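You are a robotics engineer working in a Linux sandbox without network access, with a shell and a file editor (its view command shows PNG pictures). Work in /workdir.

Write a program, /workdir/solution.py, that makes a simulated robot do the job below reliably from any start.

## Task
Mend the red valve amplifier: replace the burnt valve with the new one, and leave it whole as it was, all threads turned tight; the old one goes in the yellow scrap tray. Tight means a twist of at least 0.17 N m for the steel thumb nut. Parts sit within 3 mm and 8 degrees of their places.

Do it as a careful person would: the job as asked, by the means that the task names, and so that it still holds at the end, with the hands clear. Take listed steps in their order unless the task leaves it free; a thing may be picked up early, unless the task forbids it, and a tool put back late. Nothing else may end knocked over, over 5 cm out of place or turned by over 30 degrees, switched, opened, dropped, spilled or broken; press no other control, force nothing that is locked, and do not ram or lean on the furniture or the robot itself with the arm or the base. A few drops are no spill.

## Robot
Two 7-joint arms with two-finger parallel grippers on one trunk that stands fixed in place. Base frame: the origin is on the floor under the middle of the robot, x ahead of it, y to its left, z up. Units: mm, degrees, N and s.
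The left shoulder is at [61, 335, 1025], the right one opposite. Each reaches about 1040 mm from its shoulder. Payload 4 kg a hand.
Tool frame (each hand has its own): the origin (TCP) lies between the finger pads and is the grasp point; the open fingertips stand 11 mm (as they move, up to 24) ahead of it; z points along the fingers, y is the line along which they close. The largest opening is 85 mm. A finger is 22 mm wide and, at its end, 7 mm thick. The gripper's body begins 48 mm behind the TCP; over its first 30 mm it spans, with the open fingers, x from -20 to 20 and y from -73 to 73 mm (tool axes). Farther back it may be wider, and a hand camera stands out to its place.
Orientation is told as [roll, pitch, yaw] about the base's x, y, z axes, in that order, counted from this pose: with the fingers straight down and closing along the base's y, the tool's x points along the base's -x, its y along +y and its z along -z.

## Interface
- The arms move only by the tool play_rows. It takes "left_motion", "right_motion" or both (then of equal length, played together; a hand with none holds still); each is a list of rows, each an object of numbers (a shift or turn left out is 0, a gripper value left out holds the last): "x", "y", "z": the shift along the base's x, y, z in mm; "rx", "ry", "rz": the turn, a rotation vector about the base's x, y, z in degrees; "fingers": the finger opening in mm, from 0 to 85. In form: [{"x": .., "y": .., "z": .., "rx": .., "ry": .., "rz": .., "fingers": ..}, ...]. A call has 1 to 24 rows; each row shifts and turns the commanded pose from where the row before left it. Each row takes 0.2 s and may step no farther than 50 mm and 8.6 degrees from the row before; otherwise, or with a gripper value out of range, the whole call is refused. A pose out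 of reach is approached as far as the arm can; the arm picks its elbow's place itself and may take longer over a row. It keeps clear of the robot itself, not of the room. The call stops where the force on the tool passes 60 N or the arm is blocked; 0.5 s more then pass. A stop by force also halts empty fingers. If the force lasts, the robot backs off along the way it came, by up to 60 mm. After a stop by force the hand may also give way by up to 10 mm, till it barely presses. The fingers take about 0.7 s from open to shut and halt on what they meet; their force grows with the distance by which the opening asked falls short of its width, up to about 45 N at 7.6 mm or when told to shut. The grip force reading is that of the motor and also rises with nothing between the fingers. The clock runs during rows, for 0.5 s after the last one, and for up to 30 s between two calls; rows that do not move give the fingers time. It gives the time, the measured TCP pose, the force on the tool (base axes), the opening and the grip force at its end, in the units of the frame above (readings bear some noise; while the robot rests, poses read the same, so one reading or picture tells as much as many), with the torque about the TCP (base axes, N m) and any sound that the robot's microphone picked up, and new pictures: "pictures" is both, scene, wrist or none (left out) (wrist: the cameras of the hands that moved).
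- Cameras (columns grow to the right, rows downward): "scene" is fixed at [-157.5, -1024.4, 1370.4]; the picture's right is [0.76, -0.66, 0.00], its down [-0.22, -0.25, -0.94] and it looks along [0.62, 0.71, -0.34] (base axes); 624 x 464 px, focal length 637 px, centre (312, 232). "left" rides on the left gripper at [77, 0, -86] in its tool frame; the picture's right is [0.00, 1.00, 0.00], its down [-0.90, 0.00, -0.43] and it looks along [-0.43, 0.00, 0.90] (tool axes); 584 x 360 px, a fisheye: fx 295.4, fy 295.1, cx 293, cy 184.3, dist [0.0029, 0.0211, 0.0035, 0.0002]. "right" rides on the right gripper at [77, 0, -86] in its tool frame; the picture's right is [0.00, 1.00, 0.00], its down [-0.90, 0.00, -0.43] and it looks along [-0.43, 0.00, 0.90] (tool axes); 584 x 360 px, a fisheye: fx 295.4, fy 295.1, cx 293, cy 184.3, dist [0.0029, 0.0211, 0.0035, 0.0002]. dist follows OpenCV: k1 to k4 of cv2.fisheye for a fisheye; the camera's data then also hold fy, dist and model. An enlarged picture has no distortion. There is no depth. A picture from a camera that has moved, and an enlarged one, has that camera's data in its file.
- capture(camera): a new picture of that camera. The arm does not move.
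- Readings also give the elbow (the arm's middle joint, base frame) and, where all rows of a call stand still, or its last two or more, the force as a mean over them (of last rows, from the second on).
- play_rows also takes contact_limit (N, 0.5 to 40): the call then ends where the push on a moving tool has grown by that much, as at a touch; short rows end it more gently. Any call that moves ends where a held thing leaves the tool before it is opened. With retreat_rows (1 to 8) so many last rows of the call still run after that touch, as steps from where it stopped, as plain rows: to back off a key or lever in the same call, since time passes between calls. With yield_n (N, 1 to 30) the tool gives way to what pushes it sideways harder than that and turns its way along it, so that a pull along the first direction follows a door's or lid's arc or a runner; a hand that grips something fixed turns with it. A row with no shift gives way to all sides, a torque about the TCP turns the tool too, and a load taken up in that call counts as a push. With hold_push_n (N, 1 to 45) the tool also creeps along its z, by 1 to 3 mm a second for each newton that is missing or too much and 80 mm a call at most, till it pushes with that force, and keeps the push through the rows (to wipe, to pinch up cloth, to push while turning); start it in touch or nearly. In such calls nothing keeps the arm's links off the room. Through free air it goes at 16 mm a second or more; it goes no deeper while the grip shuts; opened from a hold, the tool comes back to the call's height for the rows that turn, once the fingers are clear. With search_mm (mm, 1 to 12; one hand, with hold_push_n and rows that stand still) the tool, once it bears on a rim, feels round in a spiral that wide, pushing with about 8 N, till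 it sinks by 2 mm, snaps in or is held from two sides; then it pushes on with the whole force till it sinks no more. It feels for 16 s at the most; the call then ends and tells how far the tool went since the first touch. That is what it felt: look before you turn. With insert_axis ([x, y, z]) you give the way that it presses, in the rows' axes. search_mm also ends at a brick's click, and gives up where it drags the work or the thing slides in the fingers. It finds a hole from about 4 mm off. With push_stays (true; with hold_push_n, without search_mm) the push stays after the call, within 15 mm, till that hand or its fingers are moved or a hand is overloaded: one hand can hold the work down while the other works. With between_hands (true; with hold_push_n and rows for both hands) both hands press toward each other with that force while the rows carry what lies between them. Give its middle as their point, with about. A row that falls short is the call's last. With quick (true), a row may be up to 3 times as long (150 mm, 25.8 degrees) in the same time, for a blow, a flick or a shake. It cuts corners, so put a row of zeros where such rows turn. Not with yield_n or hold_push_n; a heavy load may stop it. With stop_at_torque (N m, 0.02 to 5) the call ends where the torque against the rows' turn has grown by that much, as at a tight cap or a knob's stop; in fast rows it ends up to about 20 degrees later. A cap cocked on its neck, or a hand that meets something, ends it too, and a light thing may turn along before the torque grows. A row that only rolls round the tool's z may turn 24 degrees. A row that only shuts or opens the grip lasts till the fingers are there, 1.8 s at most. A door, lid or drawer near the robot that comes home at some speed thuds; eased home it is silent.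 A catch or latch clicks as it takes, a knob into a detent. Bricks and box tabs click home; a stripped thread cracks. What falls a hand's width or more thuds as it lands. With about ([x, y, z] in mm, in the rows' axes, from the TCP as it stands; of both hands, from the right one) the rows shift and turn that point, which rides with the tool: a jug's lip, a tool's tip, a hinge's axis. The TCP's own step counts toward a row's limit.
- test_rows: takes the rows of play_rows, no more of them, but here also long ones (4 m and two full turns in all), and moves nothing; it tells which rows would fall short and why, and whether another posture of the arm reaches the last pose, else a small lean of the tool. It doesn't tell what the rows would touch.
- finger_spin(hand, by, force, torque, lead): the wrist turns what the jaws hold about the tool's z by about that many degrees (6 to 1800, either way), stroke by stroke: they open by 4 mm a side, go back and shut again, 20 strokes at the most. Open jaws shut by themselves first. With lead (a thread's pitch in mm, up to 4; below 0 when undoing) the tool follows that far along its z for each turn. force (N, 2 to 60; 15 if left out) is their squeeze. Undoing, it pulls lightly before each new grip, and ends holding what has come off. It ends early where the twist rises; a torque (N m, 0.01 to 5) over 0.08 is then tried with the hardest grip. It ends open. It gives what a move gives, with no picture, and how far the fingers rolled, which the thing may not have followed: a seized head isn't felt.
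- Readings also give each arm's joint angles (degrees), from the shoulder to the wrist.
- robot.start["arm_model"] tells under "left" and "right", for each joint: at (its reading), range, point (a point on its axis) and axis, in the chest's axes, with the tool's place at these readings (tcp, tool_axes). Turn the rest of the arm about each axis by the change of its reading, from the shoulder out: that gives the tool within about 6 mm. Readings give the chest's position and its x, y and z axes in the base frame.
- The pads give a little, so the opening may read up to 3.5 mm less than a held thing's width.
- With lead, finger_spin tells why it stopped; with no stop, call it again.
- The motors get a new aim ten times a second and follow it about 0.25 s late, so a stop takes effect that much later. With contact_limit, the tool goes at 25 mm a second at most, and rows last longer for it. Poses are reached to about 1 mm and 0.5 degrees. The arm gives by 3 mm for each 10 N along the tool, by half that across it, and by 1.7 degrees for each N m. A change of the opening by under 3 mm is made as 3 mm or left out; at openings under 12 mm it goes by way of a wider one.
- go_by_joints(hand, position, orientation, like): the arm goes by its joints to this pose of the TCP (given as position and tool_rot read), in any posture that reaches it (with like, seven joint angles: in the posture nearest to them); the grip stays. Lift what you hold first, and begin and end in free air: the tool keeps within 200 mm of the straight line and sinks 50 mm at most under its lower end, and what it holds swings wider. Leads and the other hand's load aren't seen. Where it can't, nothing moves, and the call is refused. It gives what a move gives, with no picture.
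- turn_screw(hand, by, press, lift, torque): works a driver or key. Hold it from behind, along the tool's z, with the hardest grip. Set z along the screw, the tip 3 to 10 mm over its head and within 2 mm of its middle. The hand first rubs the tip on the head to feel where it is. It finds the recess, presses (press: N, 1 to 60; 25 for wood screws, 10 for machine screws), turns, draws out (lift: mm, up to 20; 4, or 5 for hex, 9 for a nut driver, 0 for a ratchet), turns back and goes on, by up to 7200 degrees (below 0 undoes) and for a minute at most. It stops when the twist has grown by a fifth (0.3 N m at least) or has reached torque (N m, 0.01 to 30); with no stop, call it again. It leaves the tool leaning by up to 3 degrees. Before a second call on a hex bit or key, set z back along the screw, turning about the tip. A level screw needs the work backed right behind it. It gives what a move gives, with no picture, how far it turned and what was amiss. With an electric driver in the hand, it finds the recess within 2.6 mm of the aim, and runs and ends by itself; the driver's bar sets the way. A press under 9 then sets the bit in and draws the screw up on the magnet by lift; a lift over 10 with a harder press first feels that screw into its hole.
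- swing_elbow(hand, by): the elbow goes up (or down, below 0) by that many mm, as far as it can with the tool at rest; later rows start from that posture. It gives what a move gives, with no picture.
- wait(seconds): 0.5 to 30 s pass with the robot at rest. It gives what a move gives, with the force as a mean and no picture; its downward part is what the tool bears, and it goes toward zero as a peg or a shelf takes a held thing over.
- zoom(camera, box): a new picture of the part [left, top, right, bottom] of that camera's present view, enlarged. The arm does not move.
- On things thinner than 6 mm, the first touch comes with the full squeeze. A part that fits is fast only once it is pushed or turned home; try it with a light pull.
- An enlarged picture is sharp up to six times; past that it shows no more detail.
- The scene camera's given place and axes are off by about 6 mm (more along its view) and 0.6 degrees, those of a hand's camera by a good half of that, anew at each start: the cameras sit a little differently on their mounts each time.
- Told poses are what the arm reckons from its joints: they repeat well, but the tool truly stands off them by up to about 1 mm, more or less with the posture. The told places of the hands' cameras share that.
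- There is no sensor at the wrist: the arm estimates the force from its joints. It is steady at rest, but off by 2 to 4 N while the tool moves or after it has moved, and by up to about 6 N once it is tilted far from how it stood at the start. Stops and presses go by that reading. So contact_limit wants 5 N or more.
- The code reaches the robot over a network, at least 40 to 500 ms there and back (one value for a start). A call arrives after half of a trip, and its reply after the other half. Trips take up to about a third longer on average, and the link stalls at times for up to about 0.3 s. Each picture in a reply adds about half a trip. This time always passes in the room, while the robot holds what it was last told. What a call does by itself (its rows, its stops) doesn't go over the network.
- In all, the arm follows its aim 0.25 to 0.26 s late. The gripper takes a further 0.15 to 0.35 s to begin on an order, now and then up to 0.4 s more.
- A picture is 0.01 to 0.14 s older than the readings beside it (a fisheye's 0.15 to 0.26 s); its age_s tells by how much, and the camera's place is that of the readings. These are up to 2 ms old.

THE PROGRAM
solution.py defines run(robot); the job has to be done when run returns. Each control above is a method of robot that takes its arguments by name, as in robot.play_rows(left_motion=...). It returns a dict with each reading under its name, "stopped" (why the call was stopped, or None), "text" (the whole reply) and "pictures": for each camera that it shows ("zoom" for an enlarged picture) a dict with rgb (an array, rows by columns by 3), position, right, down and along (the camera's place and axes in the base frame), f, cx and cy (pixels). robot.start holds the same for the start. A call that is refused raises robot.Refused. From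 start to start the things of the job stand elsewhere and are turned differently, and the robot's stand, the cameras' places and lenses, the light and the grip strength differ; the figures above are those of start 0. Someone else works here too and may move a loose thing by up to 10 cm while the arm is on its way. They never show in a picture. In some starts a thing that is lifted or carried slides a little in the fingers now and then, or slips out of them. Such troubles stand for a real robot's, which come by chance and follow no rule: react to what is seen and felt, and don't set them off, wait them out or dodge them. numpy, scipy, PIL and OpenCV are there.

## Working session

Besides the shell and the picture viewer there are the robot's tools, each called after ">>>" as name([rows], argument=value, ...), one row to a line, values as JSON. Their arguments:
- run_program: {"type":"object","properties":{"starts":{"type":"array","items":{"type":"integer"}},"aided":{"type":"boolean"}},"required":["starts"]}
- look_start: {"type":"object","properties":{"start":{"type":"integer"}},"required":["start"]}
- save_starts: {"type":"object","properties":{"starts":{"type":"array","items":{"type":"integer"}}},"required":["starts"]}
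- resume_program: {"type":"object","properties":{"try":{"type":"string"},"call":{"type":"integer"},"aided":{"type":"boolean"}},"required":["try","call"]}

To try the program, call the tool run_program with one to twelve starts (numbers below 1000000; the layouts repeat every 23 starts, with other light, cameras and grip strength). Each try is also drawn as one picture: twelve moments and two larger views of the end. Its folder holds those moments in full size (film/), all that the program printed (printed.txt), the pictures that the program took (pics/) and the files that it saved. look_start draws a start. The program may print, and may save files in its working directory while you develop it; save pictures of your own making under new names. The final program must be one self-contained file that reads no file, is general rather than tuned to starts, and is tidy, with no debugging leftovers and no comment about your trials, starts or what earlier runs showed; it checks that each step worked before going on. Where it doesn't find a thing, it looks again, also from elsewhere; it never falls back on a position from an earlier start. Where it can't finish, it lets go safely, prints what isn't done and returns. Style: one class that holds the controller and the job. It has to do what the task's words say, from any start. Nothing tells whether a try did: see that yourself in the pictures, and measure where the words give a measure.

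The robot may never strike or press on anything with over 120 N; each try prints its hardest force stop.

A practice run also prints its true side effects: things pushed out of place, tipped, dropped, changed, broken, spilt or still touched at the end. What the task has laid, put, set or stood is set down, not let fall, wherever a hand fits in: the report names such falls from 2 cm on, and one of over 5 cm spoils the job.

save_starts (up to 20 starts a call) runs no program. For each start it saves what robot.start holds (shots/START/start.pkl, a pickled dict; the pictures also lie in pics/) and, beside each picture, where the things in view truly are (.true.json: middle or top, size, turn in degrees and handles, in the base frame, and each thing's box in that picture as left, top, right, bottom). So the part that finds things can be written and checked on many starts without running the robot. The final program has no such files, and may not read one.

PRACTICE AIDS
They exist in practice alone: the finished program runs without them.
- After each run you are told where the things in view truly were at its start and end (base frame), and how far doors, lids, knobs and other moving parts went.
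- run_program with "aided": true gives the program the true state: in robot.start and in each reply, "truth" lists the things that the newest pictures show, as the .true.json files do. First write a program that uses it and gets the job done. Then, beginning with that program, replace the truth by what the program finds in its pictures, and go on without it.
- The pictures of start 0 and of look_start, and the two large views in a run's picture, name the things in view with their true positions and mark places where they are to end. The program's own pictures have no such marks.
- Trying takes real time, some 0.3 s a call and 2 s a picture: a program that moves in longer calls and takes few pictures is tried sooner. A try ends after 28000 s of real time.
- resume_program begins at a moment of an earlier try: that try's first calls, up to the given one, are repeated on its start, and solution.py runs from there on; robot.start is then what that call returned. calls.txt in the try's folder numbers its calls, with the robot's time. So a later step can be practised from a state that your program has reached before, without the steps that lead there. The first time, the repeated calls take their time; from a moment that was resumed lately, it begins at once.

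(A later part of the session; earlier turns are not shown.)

```bash
cd /workdir && cat src/p3_vision*
```

```text
# ---------------------------------------------------------------- shapes

def distance(solids, points):
    """The signed distance from points to the nearest of the solids, all in one frame."""
    nearest = np.full(points.shape[:-1], np.inf, np.float32)
    x, y, z = np.moveaxis(points.astype(np.float32), -1, 0)
    for part in solids:
        across, along = abs(x - part.x) - (part.a - part.corner), abs(y - part.y) - (part.b - part.corner)
        wall = np.hypot(across.clip(0), along.clip(0)) + np.maximum(across, along).clip(None, 0)
        wall = wall - part.corner + part.dome
        end = np.maximum(part.foot - z, z - part.top + part.dome)
        gap = np.hypot(wall.clip(0), end.clip(0)) + np.maximum(wall, end).clip(None, 0) - part.dome
        nearest = np.minimum(nearest, gap)
    return nearest


def edges(part, eye):
    """The rims and the outline of a solid as seen from an eye, as pairs of end points."""
    arc = np.linspace(0, 90, 8 if part.corner else 1) + np.arange(0, 360, 90)[:, None]
    signs = np.array([[1, 1], [-1, 1], [-1, -1], [1, -1]])[:, None]
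    ring = signs * [part.a - part.corner, part.b - part.corner] + [part.x, part.y]
    ring = (ring + part.corner * np.stack([np.cos(np.radians(arc)), np.sin(np.radians(arc))], -1)).reshape(-1, 2)
    ring = ring[norm(np.roll(ring, -1, 0) - ring, axis=1) > .01]
    side = np.roll(ring, -1, 0) - ring
    facing = ((eye[:2] - ring) * side[:, ::-1] * [1, -1]).sum(1) > 0
    upright = (facing != np.roll(facing, 1)) | (part.corner == 0)
    foot, top = (np.c_[ring, np.full(len(ring), z)] for z in (part.foot, part.top - part.dome))
    loops = [foot, top]
    if part.dome:
        centre = np.array([part.x, part.y, part.top - part.dome])
        near = part.dome / norm(eye - centre)
        toward = Rotation.align_vectors([eye - centre], [[0, 0, 1]])[0]
        circle = turn('z', np.arange(0, 360, 12))[:, :3, 0] * np.sqrt(1 - near ** 2) + [0, 0, near]
        loops[1] = centre + part.dome * toward.apply(circle)
    lines = {'t': np.stack([loops[1], np.roll(loops[1], -1, 0)], 1),
             'f': np.stack([loops[0], np.roll(loops[0], -1, 0)], 1),
             's': np.stack([foot[upright], top[upright]], 1)}
    lines = np.concatenate([lines[kind] for kind in part.shows])
    return lines[lines[..., 2].min(1) >= part.foot]


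def samples(solids, eye, count):
    """Points along the edges of each solid that the solids do not hide, and the edges' directions."""
    found = []
    for lines in filter(len, (edges(part, eye) for part in solids if part.shows)):
        length = norm(lines[:, 1] - lines[:, 0], axis=1)
        ends = np.cumsum(length)
        marks = np.arange(.5, ends[-1], max(ends[-1] / count, 1))
        index = np.searchsorted(ends, marks)
        directions = (lines[index, 1] - lines[index, 0]) / length[index, None]
        found.append(np.c_[lines[index, 1] - directions * (ends[index] - marks)[:, None], directions])
    points, directions = np.hsplit(np.concatenate(found), 2)
    opaque = [part for part in solids if not part.clear]
    shown = ~hidden(opaque, points, eye) & (distance(opaque, points) > -.3)
    return points[shown], directions[shown]


def hidden(solids, points, eye):
    rays = eye - points
    rays /= norm(rays, axis=1, keepdims=True)
    steps = np.r_[1, 2, 3.5, 5:30:3, 32:130:7]
    return (distance(solids, points[:, None] + rays[:, None] * steps[:, None]) < -.35).any(1)


def body_points(solids):
    """Points that fill the solids."""
    found = []
    for part in solids:
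        limits = (part.x - part.a, part.x + part.a), (part.y - part.b, part.y + part.b), (part.foot, part.top)
        points = np.transpose(combinations(*(np.linspace(a, b, int((b - a) / 22) + 3) for a, b in limits)))
        found.append(points[distance([part], points) < .1])
    return np.concatenate(found)


def hand_spheres(width):
    """The gripper with its camera and the wrist as spheres in the tool frame: x, y, z, radius."""
    half, tip = width / 2, fingertip(width)
    side = [(x, half + 3.75, tip - back, 3.75) for x in (-7.5, 0, 7.5) for back in (3.5, 10, 17)]
    side += [(x, half + y, tip, 0) for x in (-11, 11) for y in (.5, 7)]
    side += [(x, half + y, tip - back, r) for x in (-5, 5) for y, back, r in ((7, 26, 7), (9, 38, 9))]
    side += [(x, y, z, 12) for x in (-7, 7) for y, z in
             ((half + 20, tip - 52), (half / 2 + 38, -48), (55, -68), (25, -48), (35, -68))]
    middle = [(0, 0, -68, 20), (0, 0, -100, 42), (0, 0, -130, 46), (0, 0, -160, 52), (0, 0, -200, 50),
              (0, 0, -250, 55), (0, 0, -WRIST, 62), (82, 0, -96, 26), (60, 0, -125, 28), (40, 0, -150, 32)]
    return np.concatenate([side, np.multiply(side, [1, -1, 1, 1]), middle])


def fingertip(width):
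    """How far the fingertips stand ahead of the tool's origin."""
    return np.sqrt(57.5 ** 2 - (width / 2 - 5.5) ** 2) - 33


# ---------------------------------------------------------------- pictures

def pixels(lens, points):
    """Where points, given in the camera's frame, show in its picture."""
    x, y, z = np.moveaxis(points, -1, 0)
    if lens.get('dist') is None:
        scale = 1 / np.maximum(z, 1)
    else:
        off_axis = np.hypot(x, y) + 1e-6
        angle = np.arctan2(off_axis, z)
        scale = angle * np.polyval([*lens['dist'][::-1], 1], angle ** 2) / off_axis
    return np.stack([lens['cx'] + lens['f'] * x * scale, lens['cy'] + lens.get('fy', lens['f']) * y * scale], -1)


def lookup(image, uv):
    """The image's values at any array of pixel places; 0 outside of it."""
    flat = uv.reshape(-1, 2).astype(np.float32) - .5
    grid = np.resize(flat, (len(flat) // 2048 + 1, 2048, 2))
    values = cv2.remap(image, grid, None, cv2.INTER_LINEAR)
    return values.reshape(-1, image.shape[2])[:len(flat)].reshape(uv.shape[:-1] + image.shape[2:])


def inside(view, uv, border):
    return ((uv > border) & (uv < np.array(view.image.shape[1::-1]) - border)).all(-1)


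def edge_field(image):
    """The direction of the edges as a double angle, about 1 long on clear ones."""
    smooth = np.log(cv2.GaussianBlur(image, (0, 0), 1.2) + 12)
    gx, gy = (cv2.Sobel(smooth, -1, *order) / 8 for order in ((1, 0), (0, 1)))
    field = np.dstack([(gx ** 2 - gy ** 2).sum(2), 2 * (gx * gy).sum(2)])
    return field / (norm(field, axis=2, keepdims=True) + .04 ** 2)


def edge_offsets(image, uv, normals, reach):
    """How far along its normal each point lies from the likeliest edge, and how clear that edge is."""
    span = int(np.clip(reach * 1.5, 3, 60))
    steps = np.arange(-span - 2., span + 3)
    lines = uv[:, None] + steps[:, None] * normals[:, None]
    left, right = (lookup(image, lines + side * normals[:, None, ::-1] * [1, -1]) for side in (-1.2, 1.2))
    profile = (left + right) / 2
    slope = norm(profile[:, 2:] - profile[:, :-2], axis=2) / 2
    askew = norm(left - right, axis=2)[:, 2:-2] / 2.4
    before, peak, after = slope[:, :-2], slope[:, 1:-1], slope[:, 2:]
    contrast = (peak - 1.5 * askew).clip(0) / (norm(profile[:, 2:-2], axis=2) + 40)
    clear = contrast ** 2 / (contrast ** 2 + .015 ** 2) * (peak >= before) * (peak > after)
    offsets = steps[2:-2] + (after - before) / np.maximum(4 * peak - 2 * before - 2 * after, 1e-3) * (clear > 0)
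    best = np.argmax(clear * contrast ** .25 * np.exp(-(offsets / reach) ** 2), 1)
    return offsets[np.arange(len(uv)), best], clear[np.arange(len(uv)), best]


def camera_pose(picture):
    return frame(np.c_[picture['right'], picture['down'], picture['along']], picture['position'])


def as_view(picture, mount, spheres):
    """A picture made ready for measuring, with a mask of what the robot's own spheres leave free."""
    pose = camera_pose(picture) @ mount
    free = np.ones(picture['rgb'].shape[:2] + (1,), np.float32)
    centres = place(inv(pose), spheres[:, :3])
    for centre, radius in zip(centres, spheres[:, 3] + 3):
        if centre[2] > radius + 15:
            toward = Rotation.align_vectors([centre], [[0, 0, 1]])[0]
            rim = centre + toward.apply(turn('z', np.arange(0, 360, 30))[:, :3, 0]) * radius
            cv2.fillConvexPoly(free, pixels(picture, rim).clip(-5000, 5000).astype(np.int32), 0)
    return SimpleNamespace(lens=picture, pose=pose, free=free, fields={}, image=picture['rgb'].astype(np.float32))


def image_of(view, points):
    return pixels(view.lens, place(inv(view.pose), points))


def sight(view, solids, pose, others):
    """A view with the edge points of solids that it shows and the edges' directions, in the base frame."""
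    eye = where(view.pose)
    points, directions = samples(solids, place(inv(pose), eye), 100)
    points, directions = place(pose, points), directions @ pose[:3, :3].T
    uv = image_of(view, points)
    shown = inside(view, uv, 8) & (lookup(view.free, uv)[:, 0] > .9)
    for other in others:
        local = inv(other.pose)
        shown &= ~hidden(other.kind.solids, place(local, points), place(local, eye))
    return view, points[shown], directions[shown]


def normals_in_picture(tangents):
    return tangents[..., ::-1] * [1, -1] / (norm(tangents, axis=-1, keepdims=True) + 1e-9)


def agreement(view, uv, normals, blur):
    """How well the picture's edges run across the normals, for each row of pixel places."""
    if blur not in view.fields:
        view.fields[blur] = cv2.GaussianBlur(edge_field(view.image) * view.free, (0, 0), blur)
    x, y = normals.T
    return lookup(view.fields[blur], uv).reshape(len(uv), -1) @ np.c_[x * x - y * y, 2 * x * y].ravel()


def align(sights, about, doubt, search, mount_doubt=(0,) * 6):
    """Lay edge points onto the edges in their pictures, from up to search mm off.

    The points move together, about a frame and by about the doubt of each of its six freedoms; each
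    view may move a little, and all of them with their camera on its mount. Gives the points' motion,
    the camera's motion, and for each view the share of its points that then lie on an edge."""
    doubts = np.array([doubt, mount_doubt] + [POSE_DOUBT] * len(sights), float)
    guess = np.zeros(doubts.shape)

    def project(view, points, values):
        return pixels(view.lens, place(inv(view.pose @ nudge(values[6:])) @ about @ nudge(values[:6]) @ inv(about), points))

    for stage, reach in enumerate([search, 3, 3, 2, 1.5, 1, 1]):
        table = []
        for number, (view, points, directions) in enumerate(sights):
            shares = np.zeros((2, len(doubts)))
            shares[0, 0] = shares[1, 1] = shares[1, 2 + number] = 1
            values = (shares @ (guess * doubts)).ravel()
            uv = project(view, points, values)
            normals = normals_in_picture(project(view, points + directions, values) - uv)
            scale = view.lens['f'] / norm(where(about) - where(view.pose))
            window = max(scale * (reach if stage else 3), 1.5)
            if stage:
                offsets, clear = edge_offsets(view.image, uv, normals, window)
            else:
                blur = max(1, round(scale))
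                shifts = np.transpose(combinations(*[np.arange(-reach * scale, reach * scale, blur)] * 2))
                best = np.argmax(agreement(view, uv + shifts[:, None], normals, blur))
                offsets, clear = normals @ shifts[best], np.ones(len(uv))
            slopes = [((project(view, points, values + .01 * unit) - uv) * normals).sum(1) / .01 for unit in np.eye(12)]
            slopes = np.einsum('kin,kp,pi->npi', np.reshape(slopes, (2, 6, -1)), shares, doubts)
            table.append(np.c_[slopes.reshape(len(uv), -1) / window, offsets / window, clear, 0 * clear + number])
        table = np.concatenate(table)
        slopes, (offsets, clear, number) = table[:, :-3], table[:, -3:].T
        step = np.zeros(guess.size)
        for width in (1, .7, .5, .35, .25) if stage else (10,):
            weighted = slopes.T * clear / (1 + ((offsets - slopes @ step) / width) ** 2) ** 2
            step = np.linalg.solve(weighted @ slopes + np.eye(guess.size), weighted @ offsets - guess.ravel())
        guess += step.reshape(-1, 6)
    motions = list(map(nudge, guess * doubts))
    hits = clear * (abs(offsets - slopes @ step) < .7)
    support = [hits[number == k].mean() for k in range(len(sights))]
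    return about @ motions[0] @ inv(about), motions[1], np.array(support)


def chart(centre, radius, height, cell):
    """A square grid of points on a level plane."""
    steps = np.arange(-radius, radius + cell, cell)
    return np.dstack(np.broadcast_arrays(centre[0] + steps, centre[1] + steps[:, None], height))


def from_above(view, grid):
    """A view redrawn on a grid, and where it shows that grid."""
    uv = image_of(view, grid)
    return lookup(view.image, uv), lookup(view.free, uv)[..., 0] * inside(view, uv, 5)


def tints(view, grid):
    """For a grid: where a view shows it, its brightness, and the logarithms of red to green and green to blue."""
    picture, shown = from_above(view, grid)
    red, green, blue = np.moveaxis(np.log(picture + 5), 2, 0)
    return shown > .9, picture.max(2), red - green, green - blue


def seek(kind, stances, height, views, centre, radius):
    """The poses near a centre at which a kind's outline at some height fits the views best."""
    cell, half = max(kind.size / 35, 1), min(kind.size, 35) + 5
    grid = chart(centre, radius + half * cell, height, cell)
    pictures, shown = zip(*(from_above(view, grid) for view in views))
    field = sum(edge_field(picture) * part[..., None] for picture, part in zip(pictures, shown))
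    field = cv2.GaussianBlur(field / np.maximum(sum(shown), 1)[..., None], (0, 0), 1)
    scores = []
    for stance in stances:
        points, directions = samples(kind.solids, place(inv(stance), [0, 0, 5000]), 300)
        points, (x, y, _) = place(stance, points), stance[:3, :3] @ directions.T
        level = abs(points[:, 2] - height) < 10
        template = np.zeros((2 * half + 1, 2 * half + 1, 2), np.float32)
        columns, rows = np.round(points[level, :2] / cell + half).astype(int).T
        template[rows, columns] = np.c_[y * y - x * x, -2 * x * y][level]
        scores.append(cv2.matchTemplate(field, template, cv2.TM_CCORR) / (norm(template, axis=2).sum() + 1))
    scores = np.array(scores)
    peaks = np.argwhere(scores == ndimage.maximum_filter(scores, (5, 9, 9), mode='wrap'))
    peaks = peaks[np.argsort(-scores[tuple(peaks.T)])[:40]]
    return [shift(*grid[row + half, column + half, :2]) @ stances[k] for k, row, column in peaks]
```

```bash
cd /workdir && sed -n 1,420p src/p4_job.py
```

```text
def middle(thing):
    return place(thing.pose, thing.kind.middle)


class Repair:
    """Moves the arms, keeps track of the things on the table, and does the job step by step.

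    A step that goes wrong raises RuntimeError, and is then begun again from how things stand."""

    def __init__(self, robot):
        self.robot = robot
        self.state = dict(robot.start)
        self.heard, self.attempt, self.dice = '', 0, np.random.default_rng(0)
        self.shoulders = {hand: np.add(self.state['arm_model'][hand]['point'][1], self.state['chest position'])
                          for hand in HANDS}
        self.lenses = {hand: robot.start['pictures'][hand] for hand in HANDS}
        self.cameras = {hand: inv(self.tool(hand)) @ camera_pose(self.lenses[hand]) for hand in HANDS}
        self.mounts = {hand: frame() for hand in HANDS}
        self.offsets = {hand: frame() for hand in HANDS}
        self.hands, self.hand, self.held, self.grip = HANDS, None, None, None
        self.table, self.ground, self.margins, self.outline = TABLE_HEIGHT, None, None, None
        self.things, self.cloths = [], []
        self.amplifier = self.add('amplifier', AMPLIFIER, frame(), True)
        self.guard = self.add('guard', GUARD, frame(), True)
        self.nuts = [self.add(f'{side} thumb nut', NUT, shift(x, 0, FLANGE), True)
                     for side, x in (('right', STUD_X), ('left', -STUD_X))]
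        self.burnt = self.add('burnt valve', VALVE, SOCKET, True)
        self.new = self.add('new valve', VALVE, SOCKET)
        self.holder = self.add('valve holder', HOLDER)
        self.tray = self.add('scrap tray', TRAY)

    def add(self, name, kind, seat=None, seated=False):
        thing = SimpleNamespace(name=name, kind=kind, seat=seat, seated=seated, pose=None,
                                hand=None, origin=None, doubted=np.inf, strokes=0)
        self.things.append(thing)
        return thing

    def others(self, *but):
        return [thing for thing in self.things if thing.pose is not None and not any(thing is one for one in but)]

    # ------------------------------------------------------------ reach and room

    def tool(self, hand):
        rotation = Rotation.from_euler('xyz', self.state[hand + '_tool_rot'], degrees=True)
        return frame(rotation.as_matrix() @ DOWN, self.state[hand + '_position'])

    def whim(self, like):
        """Chance amounts that vary the choice among poses once a step has failed twice."""
        return self.dice.random(np.shape(like)) * max(self.attempt - 1, 0) / 2

    def nearest_hand(self, point):
        return min(self.hands, key=lambda hand: norm(point - self.shoulders[hand]))

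    def ease(self, hand, poses):
        """How far the arm stays from its limits at tool poses; below 0 where it does not reach."""
        margins = []
        for swivel in 5, 40:
            joints, span = posture(hand, self.shoulders[hand], poses, swivel)
            stretch, level = norm(span, axis=-1), norm(span[..., :2], axis=-1)
            twist, bend, roll = np.moveaxis(joints[..., 4:], -1, 0)
            margins += [STRETCH - stretch, stretch - 330, level - 140, 140 - abs(twist),
                        3 * (112 - bend), 3 * (bend - 12), 168 - abs(roll)]
        return np.min(margins, 0)

    def within_reach(self, hand, poses):
        """The poses, drawn toward the shoulder as far as the arm's length asks."""
        span = where(poses) - WRIST * poses[..., :3, 2] - self.shoulders[hand]
        level = norm(span[..., :2], axis=-1)
        excess = np.maximum(0, level - np.sqrt(np.maximum(STRETCH ** 2 - span[..., 2] ** 2, 1)))
        return frame(position=-span * [1, 1, 0] * (excess / level)[..., None]) @ poses

    def gap(self, points, things):
        gaps = [distance(thing.kind.solids, place(inv(thing.pose), points)) for thing in things]
        return np.min(gaps + [np.full(points.shape[:-1], 1000.)], 0)

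    def room(self, poses, spheres, slack=0):
        """How far spheres that ride with the tool stay from all else; the table counts as slack farther."""
        centres = place(poses, spheres[:, :3])
        obstacles = self.others(self.held) + (self.cloths if self.attempt < 4 else [])
        gaps = np.minimum(self.gap(centres, obstacles), centres[..., 2] - self.table + slack)
        return (gaps - spheres[:, 3]).min(-1)

    def load(self, hand):
        """The hand and what it holds as spheres in the tool's frame."""
        spheres = hand_spheres(self.state[hand + '_width'])
        if self.held is None:
            return spheres
        points = place(inv(self.grip), body_points(self.held.kind.solids))
        return np.r_[spheres, np.c_[points, np.zeros(len(points))]]

    def merit(self, hand, poses, kind):
        """How well the open hand can come down to each of the tool poses; -inf where it cannot."""
        ease = np.minimum(self.ease(hand, poses), self.ease(hand, shift(z=kind.lift) @ poses))
        room = np.where(ease > 0, 8., 0)
        for height in 0, 12, 30:
            open_ = room > 1
            if open_.any():
                room[open_] = np.minimum(room[open_], self.room(
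                    shift(z=height) @ poses[open_], hand_spheres(kind.width + 12), 4))
        return np.where(room > 1, np.minimum(ease, 30) / 30 + room / 4 + tilt(poses) / 120 + self.whim(room), -np.inf)

    # ------------------------------------------------------------ moving

    def call(self, control, **arguments):
        reply = getattr(self.robot, control)(**arguments)
        self.state.update(reply)
        self.heard += str(reply.get('heard', ''))
        if self.held is not None:
            thing = self.held
            thing.pose = self.tool(self.hand) @ inv(self.grip)
            if self.state[self.hand + '_width'] < thing.kind.width * .55:
                self.held = None
                if norm((middle(thing) - place(thing.origin, thing.kind.middle))[:2]) < 20:
                    thing.pose = thing.origin
                else:
                    thing.pose = shift(z=self.surface(middle(thing)) + 15 - middle(thing)[2]) @ thing.pose
                raise RuntimeError(f'the {thing.name} slipped out of the fingers')
        return reply

    def play(self, rows, **options):
        """Play rows with the hand in use; gives the reason of a stop."""
        for first in range(0, len(rows), 24):
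            stopped = self.call('play_rows', **{self.hand + '_motion': rows[first:first + 24]}, **options)['stopped']
            if stopped:
                return stopped

    def here(self):
        return self.tool(self.hand)

    def fingers(self, opening):
        self.play([{'fingers': float(opening)}, {}])

    def glide(self, goal, step=30, **options):
        return self.play(as_rows(self.here(), sweep(self.here(), goal, step)) + [{}], **options)

    def settle(self, goal):
        for _ in range(3):
            error = between(self.here(), goal)
            if norm(error[:3]) < .6 and norm(error[3:]) < .4:
                break
            self.glide(goal)

    def descend(self, goal, step):
        """Go down to a goal or to a touch; a stop that proves to be no touch is passed."""
        for _ in range(4):
            height = self.here()[2, 3]
            if not self.glide(goal, step, contact_limit=7) or height - self.here()[2, 3] < 1.5:
                break
        return self.here()[2, 3] - goal[2, 3]

    def rise(self, height, step=20):
        self.glide(self.within_reach(self.hand, shift(z=height) @ self.here()), step)

    def use(self, hand):
        """Make a hand the one in use, with the other one out of the way."""
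        if self.hand not in (None, hand):
            self.travel(self.rest(self.hand))
        self.hand = hand

    def rest(self, hand):
        x, y, _ = self.shoulders[hand]
        return shift(x + 480, y * 1.4, self.table + 270) @ pointing(np.sign(y) * 15, 20, 180)

    def jump(self, goal):
        """Go to a pose by the joints, into the arm's easiest posture; tells whether there was a way."""
        like = posture(self.hand, self.shoulders[self.hand], goal, 20)[0]
        angles = Rotation.from_matrix(goal[:3, :3] @ DOWN).as_euler('xyz', degrees=True)
        try:
            self.call('go_by_joints', hand=self.hand, position=where(goal).tolist(), orientation=angles.tolist(),
                      like=like.tolist())
        except self.robot.Refused:
            return False
        return True

    def route(self, goal, level, extra_roll):
        """The legs of a way up to a level, across and down to a goal."""
        start = self.here()
        corners = [start] + [shift(z=max(0, level - pose[2, 3])) @ pose for pose in (start, goal)] + [goal]
        legs = [sweep(a, b, 35, extra_roll * (number == 1)) for number, (a, b) in enumerate(zip(corners, corners[1:]))]
        return [self.within_reach(self.hand, leg) for leg in legs]

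    def way(self, goal):
        """Rows that lead to a pose by the lowest way that is clear, or None where the arm cannot follow them."""
        spheres, start = self.load(self.hand), self.here()
        ends = np.minimum(self.room(np.array([start, goal]), spheres), 8) - 3
        for extra_roll in 0, 1:
            for level in np.arange(min(start[2, 3], goal[2, 3]), self.table + 400, 20):
                legs = self.route(goal, level, extra_roll)
                needs = ends[0], 16, ends[1]
                if all(self.room(leg, spheres).min() > need for leg, need in zip(legs, needs)):
                    break
            poses = np.concatenate(legs)
            trial = as_rows(start, poses[::-(len(poses) // 24 + 1)][::-1])
            if 'short' not in self.robot.test_rows(**{self.hand + '_motion': trial})['text']:
                return [row for begin, leg in zip([start, legs[0][-1], legs[1][-1]], legs)
                        for row in as_rows(begin, leg) + [{}]] + [{}]

    def contorted(self):
        """Whether the wrist has bent over backward, or the shoulder is wound up near its limits."""
        angles = self.state[self.hand + '_joint angles']
        return angles[5] < 0 or max(abs(angles[0]), abs(angles[2])) > 155

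    def travel(self, goal):
        """Go to a pose along a clear way, or else high over everything by the joints."""
        rows = self.way(goal)
        stopped = rows and self.play(rows)
        if not stopped and (not rows or self.contorted()):
            up, across, _ = self.route(goal, self.table + 290, 0)
            self.glide(up[-1])
            above = self.jump(across[-1]) or rows or self.jump(self.rest(self.hand)) and self.jump(across[-1])
            stopped = self.glide(goal) if above else self.play(self.way(goal) or [])
        if stopped or norm(where(self.here()) - where(goal)) > 15:
            raise RuntimeError(f'the {self.hand} hand did not get there: {stopped}')

    # ------------------------------------------------------------ looking

    def picture(self, target=None, span=None):
        """A view from the hand in use: the whole one, or one enlarged to a span round a target."""
        hand, tool = self.hand, self.here()
        if span is None:
            picture = self.call('capture', camera=hand)['pictures'][hand]
        else:
            lens, point = self.lenses[hand], place(inv(tool @ self.cameras[hand]), target)
            size = np.array(lens['rgb'].shape[1::-1])
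            half = min(lens['f'] * np.arctan(span / norm(point)), size[1] / 2 - 2)
            centre = np.clip(pixels(lens, point), half + 1, size - half - 1)
            picture = self.call('zoom', camera=hand, box=[*(centre - half).tolist(), *(centre + half).tolist()])
            picture = picture['pictures']['zoom']
        spheres = hand_spheres(self.state[hand + '_width'])
        view = as_view(picture, self.mounts[hand], np.c_[place(tool, spheres[:, :3]), spheres[:, 3]])
        view.pose = self.offsets[hand] @ view.pose
        return view

    def look(self, hand, target, span, side=0, roll=0, whole=False):
        """A view of a target from one side, with the hand leaning so that its shadow falls short."""
        hand = self.hand if self.held else hand
        self.use(hand)
        if not self.held and self.state[hand + '_width'] < 80:
            self.fingers(85)
        azimuth, lean, back = combinations(range(-90, 91, 15), range(5, 71, 5), range(0, 161, 40))
        poses = shift(*target) @ pointing(heading(target - self.shoulders[hand]) + azimuth, lean, 180 + roll)
        poses = poses @ shift(z=-back - np.clip(1.5 * span, 150, 300))
        cost = abs(azimuth - side) / 30 + abs(lean - 35) / 10 + back / 50 + 2 * self.whim(lean)
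        cost += 100 * (self.ease(hand, poses) < 5)
        for index in np.argsort(cost)[:80]:
            if cost[index] < 100 and self.room(poses[index], self.load(hand)) > 25:
                self.travel(poses[index])
                return self.picture(target, None if whole else span)
        raise RuntimeError(f'the {hand} hand cannot look there')

    def looks(self, hand, target, span):
        return [self.look(hand, target, span, side, side) for side in (-30, 30)]

    def base(self, point):
        """The thing on which another one would rest at a point; None on the bare table."""
        for thing in self.amplifier, self.tray:
            if thing.pose is not None:
                x, y, _ = place(inv(thing.pose), point)
                floor = thing.kind.solids[0]
                if abs(x - floor.x) < floor.a and abs(y - floor.y) < floor.b:
                    return thing

    def surface(self, point):
        base = self.base(point)
        return base.pose[2, 3] + max(base.kind.solids[0].top, 0) if base else self.table

    def assembly(self, thing):
        """The things that go with a thing, and the kind that they make together."""
        if thing is not self.amplifier:
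            return [thing], thing.kind
        parts = [part for part in self.things if part.seated]
        return parts, AMPLIFIER._replace(solids=[solid for part in parts for solid in moved(part.kind.solids, part.seat)])

    def fitted(self, kind, pose, views, others, doubt=(8, 8, .5, 0, 0, 8), about=None):
        """How well the views bear out a pose, and that pose laid onto them."""
        for search in max(kind.size / 16, 5 if about is None else 12), 1:
            sights = [sight(view, kind.solids, pose, others) for view in views]
            if min(len(points) for _, points, _ in sights) < 25:
                return 0, pose
            centre = shift(*np.concatenate([points for _, points, _ in sights]).mean(0))
            motion, _, support = align(sights, centre if about is None else about, doubt, search)
            pose = motion @ pose
            if support.mean() < .2:
                break
        return support.mean(), pose

    def spot(self, thing, views, centre, radius):
        """Find a thing near a centre in views; tells whether it is there."""
        parts, kind = self.assembly(thing)
        others = self.others(*parts)
        fits = [(0, None) if thing.pose is None else self.fitted(kind, thing.pose, views, others)]
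        if thing.origin is not None and self.base(middle(thing)) is self.amplifier:
            fits += [self.fitted(kind, shift(z=z) @ thing.pose, views, others, (8, 8, 2, 3, 3, 8)) for z in (-7, 7, 14)]
        if max(support for support, _ in fits) < SURE:
            surfaces = {self.table} | {self.surface(point) for point in chart(centre, radius, 0, 25).reshape(-1, 3)}
            for surface in surfaces if kind.grips is not None else [self.table]:
                for stances, height in kind.stances:
                    poses = seek(kind, shift(z=surface) @ stances, surface + height, views, centre, radius)
                    poses = [pose for pose in poses if self.plausible(kind, pose, surface, others)]
                    fits += [self.fitted(kind, pose, views, others) for pose in poses[:5]]
        support, pose = max(fits, key=lambda fit: fit[0])
        if support < SEEN:
            return False
        if thing is self.guard and pose[:3, 0] @ thing.pose[:3, 0] < 0:
            pose = pose @ turn('z', 180)
        for part in parts:
            part.pose = pose @ part.seat if thing is self.amplifier else pose
        return True

    def plausible(self, kind, pose, surface, others):
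        """Whether a thing could rest at a pose: on the table, on that surface, and within nothing else."""
        centre = place(pose, kind.middle)
        if self.outline is not None and cv2.pointPolygonTest(self.outline, centre[:2].tolist(), False) < 0:
            return False
        if kind.grips is not None and abs(self.surface(centre) - surface) > 2:
            return False
        return self.gap(place(pose, body_points(kind.solids)), others).min() > -6

    def scan(self, thing, hand, centre, radius, focus=None):
        """Look for a thing from two sides; the new valve is sought together with its holder."""
        hand = hand or self.nearest_hand(centre)
        if focus is not None:
            return self.spot(thing, self.looks(hand, place(thing.pose, focus), 110), middle(thing), radius)
        if thing is not self.new:
            return self.spot(thing, self.looks(hand, centre, radius + thing.kind.size), centre, radius)
        views = self.looks(hand, centre, max(radius + VALVE.size, 100))
        last, self.new.pose = self.new.pose, None
        self.spot(self.holder, views, centre, max(radius, 90))
        support, pose = self.fitted(VALVE, self.holder.pose @ IN_HOLDER, views, self.others())
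        self.new.pose = pose if support > SEEN else last
        return self.spot(self.new, views, centre, radius)

    def locate(self, thing, hand=None, focus=None, hint=None):
        """Find a thing afresh: where it was, then round about, and at last all over the table."""
        last = thing.pose
        if last is not None:
            hint = middle(thing)
            if self.scan(thing, hand, hint, 25, focus):
                return
        areas = chart(hint, 600, self.table + 20, 200).reshape(-1, 3)
        areas = [area for area in sorted(areas, key=lambda area: norm(area - hint)) if self.worth_a_look(area)]
        for area in [hint] + areas:
            if self.scan(thing, None, area, 130) and self.scan(thing, hand, middle(thing), 25, focus):
                return
            thing.pose = last
        raise RuntimeError(f'the {thing.name} is nowhere to be seen')

    def worth_a_look(self, point):
        near = norm(point - self.shoulders[self.nearest_hand(point)]) < 950 and point[0] > 250
        return near and (self.margins is None or self.margin(chart(point, 80, 0, 40)).max() > 15)

    def check(self, thing, target):
        """Make sure, from where the hand is, that a thing has not been moved; one doubt at a place is enough."""
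        parts, kind = self.assembly(thing)
        view = self.picture(target, min(kind.size + 20, 130))
        support, pose = self.fitted(kind, thing.pose, [view], self.others(*parts))
        drift = norm(place(pose, kind.middle) - middle(thing))
        if (support < .35 or drift > 6) and norm(thing.doubted - middle(thing)) > 5:
            thing.doubted = middle(thing)
            raise RuntimeError(f'the {thing.name} seems to have been moved')

    def inspect(self):
        """Measure how the held thing sits in the fingers."""
        thing, tool = self.held, self.here()
        view, pads, fits = self.picture(middle(thing), thing.kind.size + 20), tool @ shift(z=14), []
        view.pose = inv(self.offsets[self.hand]) @ view.pose
        for angle in 0, -8, 8, -16, 16:
            turned = pads @ turn('y', angle) @ inv(pads) @ thing.pose
            support, pose = self.fitted(thing.kind, turned, [view], [], (3, .2, 2, .3, 3, .3), pads)
            fits.append((support - abs(angle) / 150, pose))
        support, pose = max(fits, key=lambda fit: fit[0])
        if support > SEEN:
            thing.pose, self.grip = pose, inv(pose) @ tool

    # ------------------------------------------------------------ getting to know the table

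    def survey(self):
        grid = chart((650, 0), 900, self.table + CHASSIS_HEIGHT, 10)
        redness = 0
        for picture in self.robot.start['pictures'].values():
            shown, bright, red, yellow = tints(as_view(picture, frame(), np.zeros((0, 4))), grid)
            redness += ndimage.gaussian_filter(1. * (shown & (bright > 50) & (red > .55) & (red > 2 * yellow)), 15)
        hint = grid[np.unravel_index(np.argmax(redness), redness.shape)]
        reach = {hand: norm(hint - self.shoulders[hand]) for hand in HANDS}
        self.hands = [hand for hand in HANDS if reach[hand] < min(reach.values()) + 250]
        for self.hand in self.hands:
            if not self.jump(self.rest(self.hand)):
                self.travel(self.rest(self.hand))
        self.hand = None
        self.locate(self.amplifier, hint=hint)
        views = []
        for hand in sorted(self.hands, key=lambda hand: hand != self.hand):
            ends = [nut for nut in self.nuts if self.nearest_hand(middle(nut)) == hand]
            self.calibrate(hand, middle(min(self.nuts, key=lambda nut: norm(middle(nut) - self.shoulders[hand]))))
            for nut in ends:
                for beyond, side in (1.5, -20), (3.2, 20):
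                    target = place(self.amplifier.pose, [nut.seat[0, 3] * beyond, 70, -CHASSIS_HEIGHT])
                    views.append(self.look(hand, target, 200, side, whole=True))
        tray = self.map_table(views)
        self.locate(self.tray, hint=tray)
        self.locate(self.holder, hint=place(self.amplifier.pose, [310, 40, 20 - CHASSIS_HEIGHT]))
        self.locate(self.new, hint=middle(self.holder))

    def calibrate(self, hand, target):
        """Learn how a camera sits on its hand, from views of the amplifier all round a target."""
        parts, kind = self.assembly(self.amplifier)
        views = [self.look(hand, target, 115, side, roll) for side, roll in ((-45, -80), (0, 0), (45, 80))]
        sights = [sight(view, kind.solids, self.amplifier.pose, []) for view in views]
        motion, mount, support = align(sights, shift(*target), (10, 10, 1, 0, 0, 3), 14, MOUNT_DOUBT)
        if support.min() < SEEN:
            raise RuntimeError('the amplifier is not where it was')
        self.mounts[hand] = self.mounts[hand] @ mount
        for part in parts:
            part.pose = motion @ part.pose
        self.table = self.amplifier.pose[2, 3] - CHASSIS_HEIGHT

    def map_table(self, views):
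        """Note where the table is bare and where cloth lies; gives the place that looks most like the tray."""
```

```bash
cd /workdir && sed -n 420,840p src/p4_job.py
```

```text
        """Note where the table is bare and where cloth lies; gives the place that looks most like the tray."""
        self.ground = chart(middle(self.amplifier), 900, self.table, 5)
        near = norm(self.ground - middle(self.amplifier), axis=2) < 450
        bare, blue, yellow = np.zeros((3,) + near.shape, bool)
        for view in views:
            shown, bright, warm, golden = tints(view, self.ground)
            shown &= norm(self.ground - where(view.pose), axis=2) < 2 * (view.pose[2, 3] - self.table)
            wood = shown & near & (bright > 70) & (abs(warm - .3) < .2) & (abs(golden - .5) < .4)
            bright, warm, golden = (values - np.median(values[wood]) for values in (np.log(bright + 5), warm, golden))
            bare |= shown & (bright > -.75) & (abs(warm) < .17) & (abs(golden + .05) < .3)
            blue |= shown & (bright > -1.2) & (warm + golden < -1.2)
            yellow |= shown & (bright > -.6) & (golden > .35) & (warm < 0)
        labels, _ = ndimage.label(ndimage.binary_opening(ndimage.median_filter(bare, 3), iterations=2))
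        self.margins = 5 * ndimage.distance_transform_edt(labels == np.bincount(labels[labels > 0]).argmax())
        self.outline = cv2.convexHull(self.ground[self.margins > 0][:, :2].astype(np.float32))
        labels, count = ndimage.label(ndimage.binary_opening(blue & (self.margins == 0), iterations=2))
        self.cloths = [self.cloth(self.ground[labels == label][:, :2]) for label in range(1, count + 1)]
        yellowness = ndimage.gaussian_filter(1. * yellow, 10)
        return self.ground[np.unravel_index(np.argmax(yellowness), yellowness.shape)]

    def cloth(self, points):
        """A heap of cloth as a row of boxes over the points that it covers."""
        strips = points[:, 1] // 30
        corners = [(points[strips == strip].min(0), points[strips == strip].max(0)) for strip in np.unique(strips)]
        solids = [Solid(*(low + high) / 2, *(high - low) / 2 + 6, 0, 65) for low, high in corners]
        return SimpleNamespace(kind=SimpleNamespace(solids=solids), pose=shift(z=self.table))

    def margin(self, points):
        """How far points lie inside the bare part of the table."""
        cells = np.round((points[..., :2] - self.ground[0, 0, :2]) / 5).astype(int).clip(0, len(self.margins) - 1)
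        return self.margins[cells[..., 1], cells[..., 0]]

    def parking(self, thing, hands):
        """The aim of putting a thing on a free place of the table within reach of one of the hands."""
        kind = thing.kind
        if kind is GUARD:
            stances = headings(15)
        elif kind is NUT and tilt(thing.pose) < 135:
            stances = headings(30)
        else:
            stances = kind.stances[kind is NUT][0][::3]
        spots = self.ground[::7, ::7][self.margins[::7, ::7] > 30]
        spots = spots[np.min([norm(spots - self.shoulders[hand], axis=1) for hand in hands], 0) < 765]
        goals = (frame(position=spots)[:, None] @ stances).reshape(-1, 4, 4)
        outline = body_points([part._replace(top=part.foot) for part in kind.solids])
        margin = self.margin(place(goals, outline)).min(1)
        goals, margin = goals[margin > 25], margin[margin > 25]
        gap = self.gap(place(goals, outline), self.others(thing) + self.cloths).min(1)
        worth = np.minimum(gap, 100) / 40 + np.minimum(margin, 80) / 40 - norm(where(goals) - middle(thing), axis=1) / 250
        if kind is GUARD:
            worth -= abs(wrapped(heading(goals[:, :3, 0]) - heading(thing.pose[:3, 0]))) / 90
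        return Aim(goals[gap > 25], self.hands, kind.grips, worth[gap > 25])

    # ------------------------------------------------------------ taking and putting

    def best_grasp(self, thing, aim):
        """The hand, the spin of a thing and the grip that take it best for an aim, or None."""
        kind, best, choice = thing.kind, -np.inf, None
        for hand in aim.hands:
            take = self.merit(hand, thing.pose @ kind.spins[:, None] @ aim.grips, kind)
            usable = np.flatnonzero(take.max(0) > -np.inf)
            pose, thing.pose = thing.pose, None
            put = self.merit(hand, aim.goals[:, None] @ aim.grips[usable], kind) + np.reshape(aim.worth, (-1, 1))
            thing.pose = pose
            for index, total in zip(usable, take.max(0)[usable] + put.max(0, initial=-np.inf)):
                if total > best:
                    best, choice = total, (hand, kind.spins[take[:, index].argmax()], aim.grips[index])
        return choice

    def take(self, thing, aim):
        choice = self.best_grasp(thing, aim)
        if choice is None:
            raise RuntimeError(f'there is no way to take the {thing.name}')
        hand, spin, grip = choice
        self.grasp(thing, hand, thing.pose @ spin @ grip)
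        if thing.kind is NUT and not self.loose():
            thing.seated = True
            raise RuntimeError(f'the {thing.name} is held by its thread')
        self.lift(thing, thing.pose @ spin)

    def grasp(self, thing, hand, pose):
        """Come down over a thing and shut the fingers on it."""
        self.use(hand)
        self.travel(shift(z=thing.kind.lift) @ pose)
        self.check(self.amplifier if thing.seated else thing, middle(thing))
        self.fingers(thing.kind.width + 12)
        self.descend(shift(z=35) @ pose, 8)
        self.settle(shift(z=35) @ pose)
        if self.descend(pose, 4) > 3:
            raise RuntimeError(f'the fingers met something on their way down to the {thing.name}')
        self.fingers(0)
        if self.state[hand + '_width'] < thing.kind.width / 2:
            thing.seated = False
        if abs(self.state[hand + '_width'] - thing.kind.width) > 4:
            raise RuntimeError(f'the fingers missed the {thing.name}')

    def lift(self, thing, pose):
        """Lift the gripped thing from its pose."""
        tool = self.here()
        offset = place(inv(tool) @ pose, thing.kind.middle)[1]
        self.held, self.grip = thing, inv(pose) @ tool @ shift(y=offset)
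        thing.origin, thing.seated, thing.hand = pose, False, self.hand
        self.glide(shift(z=24) @ tool, 4)
        self.glide(shift(z=thing.kind.lift) @ tool, 15)

    def best_goal(self, aim):
        """The goal of an aim that is best for the held thing; if need be, one where the fingers touch first."""
        for height in 0, 8:
            poses = shift(z=height) @ aim.goals @ self.grip
            merit = self.merit(self.hand, poses, self.held.kind) + aim.worth
            merit -= [norm(between(self.here(), pose)[3:]) / 360 for pose in poses]
            if merit.max(initial=-np.inf) > -np.inf:
                return aim.goals[merit.argmax()]
        raise RuntimeError(f'there is no way to put the {self.held.name} down')

    def lower(self, aim, near=12):
        """Bring the held thing down onto the best goal of an aim; gives that goal."""
        thing = self.held
        for _ in range(3):
            goal, grip = self.best_goal(aim), self.grip
            self.travel(shift(z=thing.kind.lift) @ goal @ grip)
            thing.origin = goal
            self.inspect()
            if norm(between(grip, self.grip)) < 4:
                break
        self.settle(shift(z=thing.kind.lift) @ goal @ self.grip)
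        base = self.base(place(goal, thing.kind.middle))
        if base:
            self.check(base, where(goal))
        self.touch_down(goal, near)
        return goal

    def touch_down(self, goal, near):
        """Bring the held thing straight down on a goal till it touches, and slowly from near above it."""
        if self.descend(shift(z=near) @ goal @ self.grip, 8) < 3:
            self.settle(shift(z=near) @ goal @ self.grip)
            self.descend(shift(z=-8) @ goal @ self.grip, 2.5)

    def too_high(self, goal):
        return middle(self.held)[2] - place(goal, self.held.kind.middle)[2]

    def feel_in(self, width):
        """Feel round with the held thing, which bears on a rim, till it sinks in."""
        self.play([{}] * 4, hold_push_n=8, search_mm=width, insert_axis=[0, 0, -1])

    def release(self):
        kind, self.held = self.held.kind, None
        self.fingers(kind.width + 12)
        self.rise(kind.lift)

    def set_down(self, aim):
        goal = self.lower(aim)
        if self.too_high(goal) > 9:
            self.margins[norm(self.ground - where(goal), axis=2) < self.held.kind.size] = 0
            raise RuntimeError(f'something is in the way of the {self.held.name}')
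        self.release()

    def fetch(self, thing, aim):
        """Have a thing in hand for an aim, making it easier to take first where that is needed."""
        if self.held is thing:
            return
        for _ in range(3):
            self.locate(thing, thing.hand)
            if self.best_grasp(thing, aim):
                break
            self.make_way(thing, aim)
        self.take(thing, aim)

    def make_way(self, thing, aim):
        """Move the holder a little, or else the thing itself, so that the thing can be taken for its aim."""
        shunts = [(thing, self.parking(thing, self.hands))]
        if thing is self.new and tilt(thing.pose) > 45 and not self.holder.hand:
            goals = frame(position=where(headings(30) @ shift(x=30))) @ self.holder.pose
            gap = self.gap(place(goals, body_points(HOLDER.solids)), self.others(self.holder) + self.cloths).min(1)
            shunts.insert(0, (self.holder, Aim(goals[gap > 4], self.hands, HOLDER.grips, gap[gap > 4] / 10)))
        for mover, shunt in shunts:
            home, helpful = mover.pose, []
            for index in self.dice.permutation(len(shunt.goals))[:80]:
                mover.pose = shunt.goals[index]
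                if self.best_grasp(thing, aim):
                    helpful.append(index)
            mover.pose = home
            shunt = shunt._replace(goals=shunt.goals[helpful], worth=shunt.worth[helpful])
            if helpful and self.best_grasp(mover, shunt):
                self.take(mover, shunt)
                self.set_down(shunt)
                return

    def park(self, thing):
        """Put a thing on a free place of the table."""
        if self.held is not thing:
            if thing.seated:
                self.locate(self.amplifier, focus=where(thing.seat))
            else:
                self.locate(thing, thing.hand)
                if self.base(middle(thing)) is None and tilt(thing.pose) < 10:
                    return
            self.take(thing, self.parking(thing, self.hands))
        self.set_down(self.parking(thing, [self.hand]))

    # ------------------------------------------------------------ the thumb nuts

    def nut_grasp(self, nut):
        """Look at a nut's stud; gives the hand and its pose, in the middle of a stroke, that turn the nut best."""
        def best(hands):
            poses = self.amplifier.pose @ nut.seat @ shift(z=THREAD) @ NUT.grips[:2]
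            strokes = poses[:, None] @ turn('z', np.array([-STROKE, 0, STROKE]) / 2)
            ease = {(hand, index): self.ease(hand, strokes[index]).min() for hand in hands for index in range(2)}
            hand, index = max(ease, key=ease.get)
            return hand, poses[index]

        hand, _ = best([self.hand] if self.held else self.hands)
        self.locate(self.amplifier, hand, where(nut.seat))
        return best([hand])

    def centre(self, pose, sense):
        """Grip a nut from the two ends of a stroke by turns, so that the fingers draw the hand over its axis.

        How far that is from the pose where the nut was seen corrects all later views of this hand."""
        for end in -sense, sense, -sense, sense:
            across = self.here()[:3, 1] * [1, 1, 0]
            drawn = frame(position=across * (across @ (where(self.here()) - where(pose))))
            pose, self.offsets[self.hand] = drawn @ pose, drawn @ self.offsets[self.hand]
            self.fingers(NUT.width + 8)
            self.settle(pose @ turn('z', end * STROKE / 2))
            self.fingers(0)

    def strokes(self, nut, sense, count):
        """Turn the gripped nut by so many strokes, from the end of one; sense 1 tightens."""
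        onward = [{'rz': -sense * STROKE / 3, 'z': -sense * .25}] * 3
        back = [{key: -value for key, value in row.items()} for row in onward]
        stopped = self.play(([{'fingers': NUT.width + 8.}] + back + [{'fingers': 0.}] + onward) * count)
        nut.strokes -= sense * count
        if stopped or abs(self.state[self.hand + '_width'] - NUT.width) > 4:
            raise RuntimeError(f'the {nut.name} cannot be turned: {stopped}')

    def loose(self):
        """Whether what is gripped follows a light pull."""
        height = self.here()[2, 3]
        self.play([{'z': 4.}, {}, {}])
        followed = self.here()[2, 3] - height > 1.5
        self.play([{'z': -4.}, {}])
        return followed

    def remove_nut(self, nut):
        if nut.seated:
            hand, pose = self.nut_grasp(nut)
            self.grasp(nut, hand, pose)
            self.centre(pose, -1)
            for _ in range(30):
                self.strokes(nut, -1, 3)
                if self.loose():
                    break
            else:
                raise RuntimeError(f'the {nut.name} does not come off')
            self.lift(nut, self.here() @ inv(NUT.grips[0]))
        self.park(nut)

    def fit_nut(self, nut):
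        hand, pose = self.nut_grasp(nut)
        if nut.seated:
            self.grasp(nut, hand, pose)
        else:
            self.start_nut(nut, Aim((pose @ inv(NUT.grips[0]))[None], [hand], NUT.grips[:1]))
        self.centre(pose, 1)
        self.tighten(nut)
        self.rise(NUT.lift)

    def start_nut(self, nut, aim):
        """Set a nut on its stud, and keep it gripped till the thread holds it."""
        self.fetch(nut, aim)
        goal = self.lower(aim, 14)
        if not self.catches(nut):
            self.touch_down(goal, 14)
            self.feel_in(3.5)
            if not self.catches(nut):
                raise RuntimeError(f'the {nut.name} missed its stud')
        self.held, nut.seated, nut.pose = None, True, self.amplifier.pose @ nut.seat

    def catches(self, nut):
        """Turn the held nut back a little and then onward; tells whether the thread has taken it."""
        pose = nut.pose
        self.glide(pose @ turn('z', 25) @ self.grip)
        self.glide(shift(z=-.7) @ pose @ turn('z', -25) @ self.grip)
        return not self.loose()

    def tighten(self, nut):
        """Give a nut as many strokes as took it off, then more till several in a row have met a firm twist.

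        The twist is what goes out of the reading when the fingers open."""
        self.strokes(nut, 1, max(nut.strokes, 0))
        firmness = 0
        for _ in range(45):
            self.strokes(nut, 1, 1)
            twist = self.state[self.hand + '_ft_torque'][2]
            self.fingers(NUT.width + 8)
            firmness = max(firmness + twist - self.state[self.hand + '_ft_torque'][2] - .05, 0)
            if firmness > .5:
                return
        raise RuntimeError(f'the {nut.name} does not get tight')

    # ------------------------------------------------------------ the valves and the guard

    def scrapped(self):
        """Whether the burnt valve is seen to lie in the tray."""
        self.locate(self.tray)
        if self.burnt.seated or self.held:
            return False
        self.locate(self.burnt)
        return self.base(middle(self.burnt)) is self.tray and middle(self.burnt)[2] < self.table + 26

    def scrap_valve(self):
        if self.scrapped():
            return
        aim = Aim(self.tray.pose @ shift(z=TRAY_FLOOR) @ VALVE.stances[0][0], self.hands, VALVE.grips)
        if self.burnt.seated:
            self.locate(self.amplifier, self.nearest_hand(middle(self.tray)), where(SOCKET))
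            self.take(self.burnt, aim)
        self.fetch(self.burnt, aim)
        self.set_down(aim)
        if not self.scrapped():
            raise RuntimeError('the burnt valve is not in the tray')

    def snapped(self):
        """Whether the new valve was heard to snap home, and not to come out since."""
        return 'snap' in self.heard.rpartition('pop')[2]

    def push_home(self, goal):
        if not self.snapped() and self.too_high(goal) < 16:
            self.play([{'z': -1.}] * 20, contact_limit=26)

    def fit_valve(self):
        self.locate(self.amplifier, self.nearest_hand(middle(self.new)), where(SOCKET))
        aim = Aim(self.amplifier.pose @ SOCKET @ VALVE.spins, self.hands, VALVE.grips)
        self.fetch(self.new, aim)
        self.heard = ''
        goal = self.lower(aim, 20)
        if self.too_high(goal) < 8:
            self.push_home(goal)
        if not self.snapped():
            self.feel_in(5)
            self.push_home(goal)
        if not self.snapped():
            raise RuntimeError('the new valve did not go home')
        self.release()
        if not self.snapped():
            raise RuntimeError('the new valve came out again')
        self.new.seated, self.new.pose = True, self.amplifier.pose @ SOCKET

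    def fit_guard(self):
        self.locate(self.amplifier, self.guard.hand)
        aim = Aim(self.amplifier.pose[None], self.hands, GUARD.grips)
        self.fetch(self.guard, aim)
        goal = self.lower(aim, 24)
        if 5 < self.too_high(goal) < 20:
            self.feel_in(4)
        if self.too_high(goal) > 8:
            raise RuntimeError('the guard missed its studs')
        self.release()
        self.locate(self.guard, self.hand)
        holes = [where(nut.seat) for nut in self.nuts]
        if norm(place(self.guard.pose, holes) - place(goal, holes), axis=1).max() > 7:
            raise RuntimeError('the guard does not sit on its studs')
        self.guard.seated = True

    # ------------------------------------------------------------ the job

    def recover(self, start_over):
        """Get clear after a mishap; a thing in hand is kept unless the step is to start over."""
        if self.hand is None:
            return
        if self.held is None:
            self.fingers(min(self.state[self.hand + '_width'] + 12, 85))
        self.rise(self.held.kind.lift if self.held else 50)
        if self.held and (start_over or self.held is self.holder):
            self.park(self.held)

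    def persist(self, step, *arguments):
        for self.attempt in range(9):
            try:
                if self.attempt:
                    self.recover(self.attempt % 3 == 0)
                step(*arguments)
                return True
            except (RuntimeError, ValueError, self.robot.Refused) as mishap:
                print(f'{mishap}')
        return False

    def steps(self):
        return [('look over the table', self.survey),
                *((f'take off the {nut.name}', self.remove_nut, nut) for nut in self.nuts),
                ('take off the guard', self.park, self.guard),
                ('lay the burnt valve in the tray', self.scrap_valve),
                ('fit the new valve', self.fit_valve),
                ('put the guard back', self.fit_guard),
                *((f'screw the {nut.name} tight', self.fit_nut, nut) for nut in self.nuts)]

    def finish(self):
        if self.held:
            self.park(self.held)
        if self.hand:
            self.travel(self.rest(self.hand))

    def run(self):
        steps = self.steps()
        while steps and self.persist(*steps[0][1:]):
            steps.pop(0)
        self.persist(self.finish)
        print('Not done: ' + '; '.join(step[0] for step in steps) if steps else 'The amplifier is mended.')


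def run(robot):
    Repair(robot).run()
```

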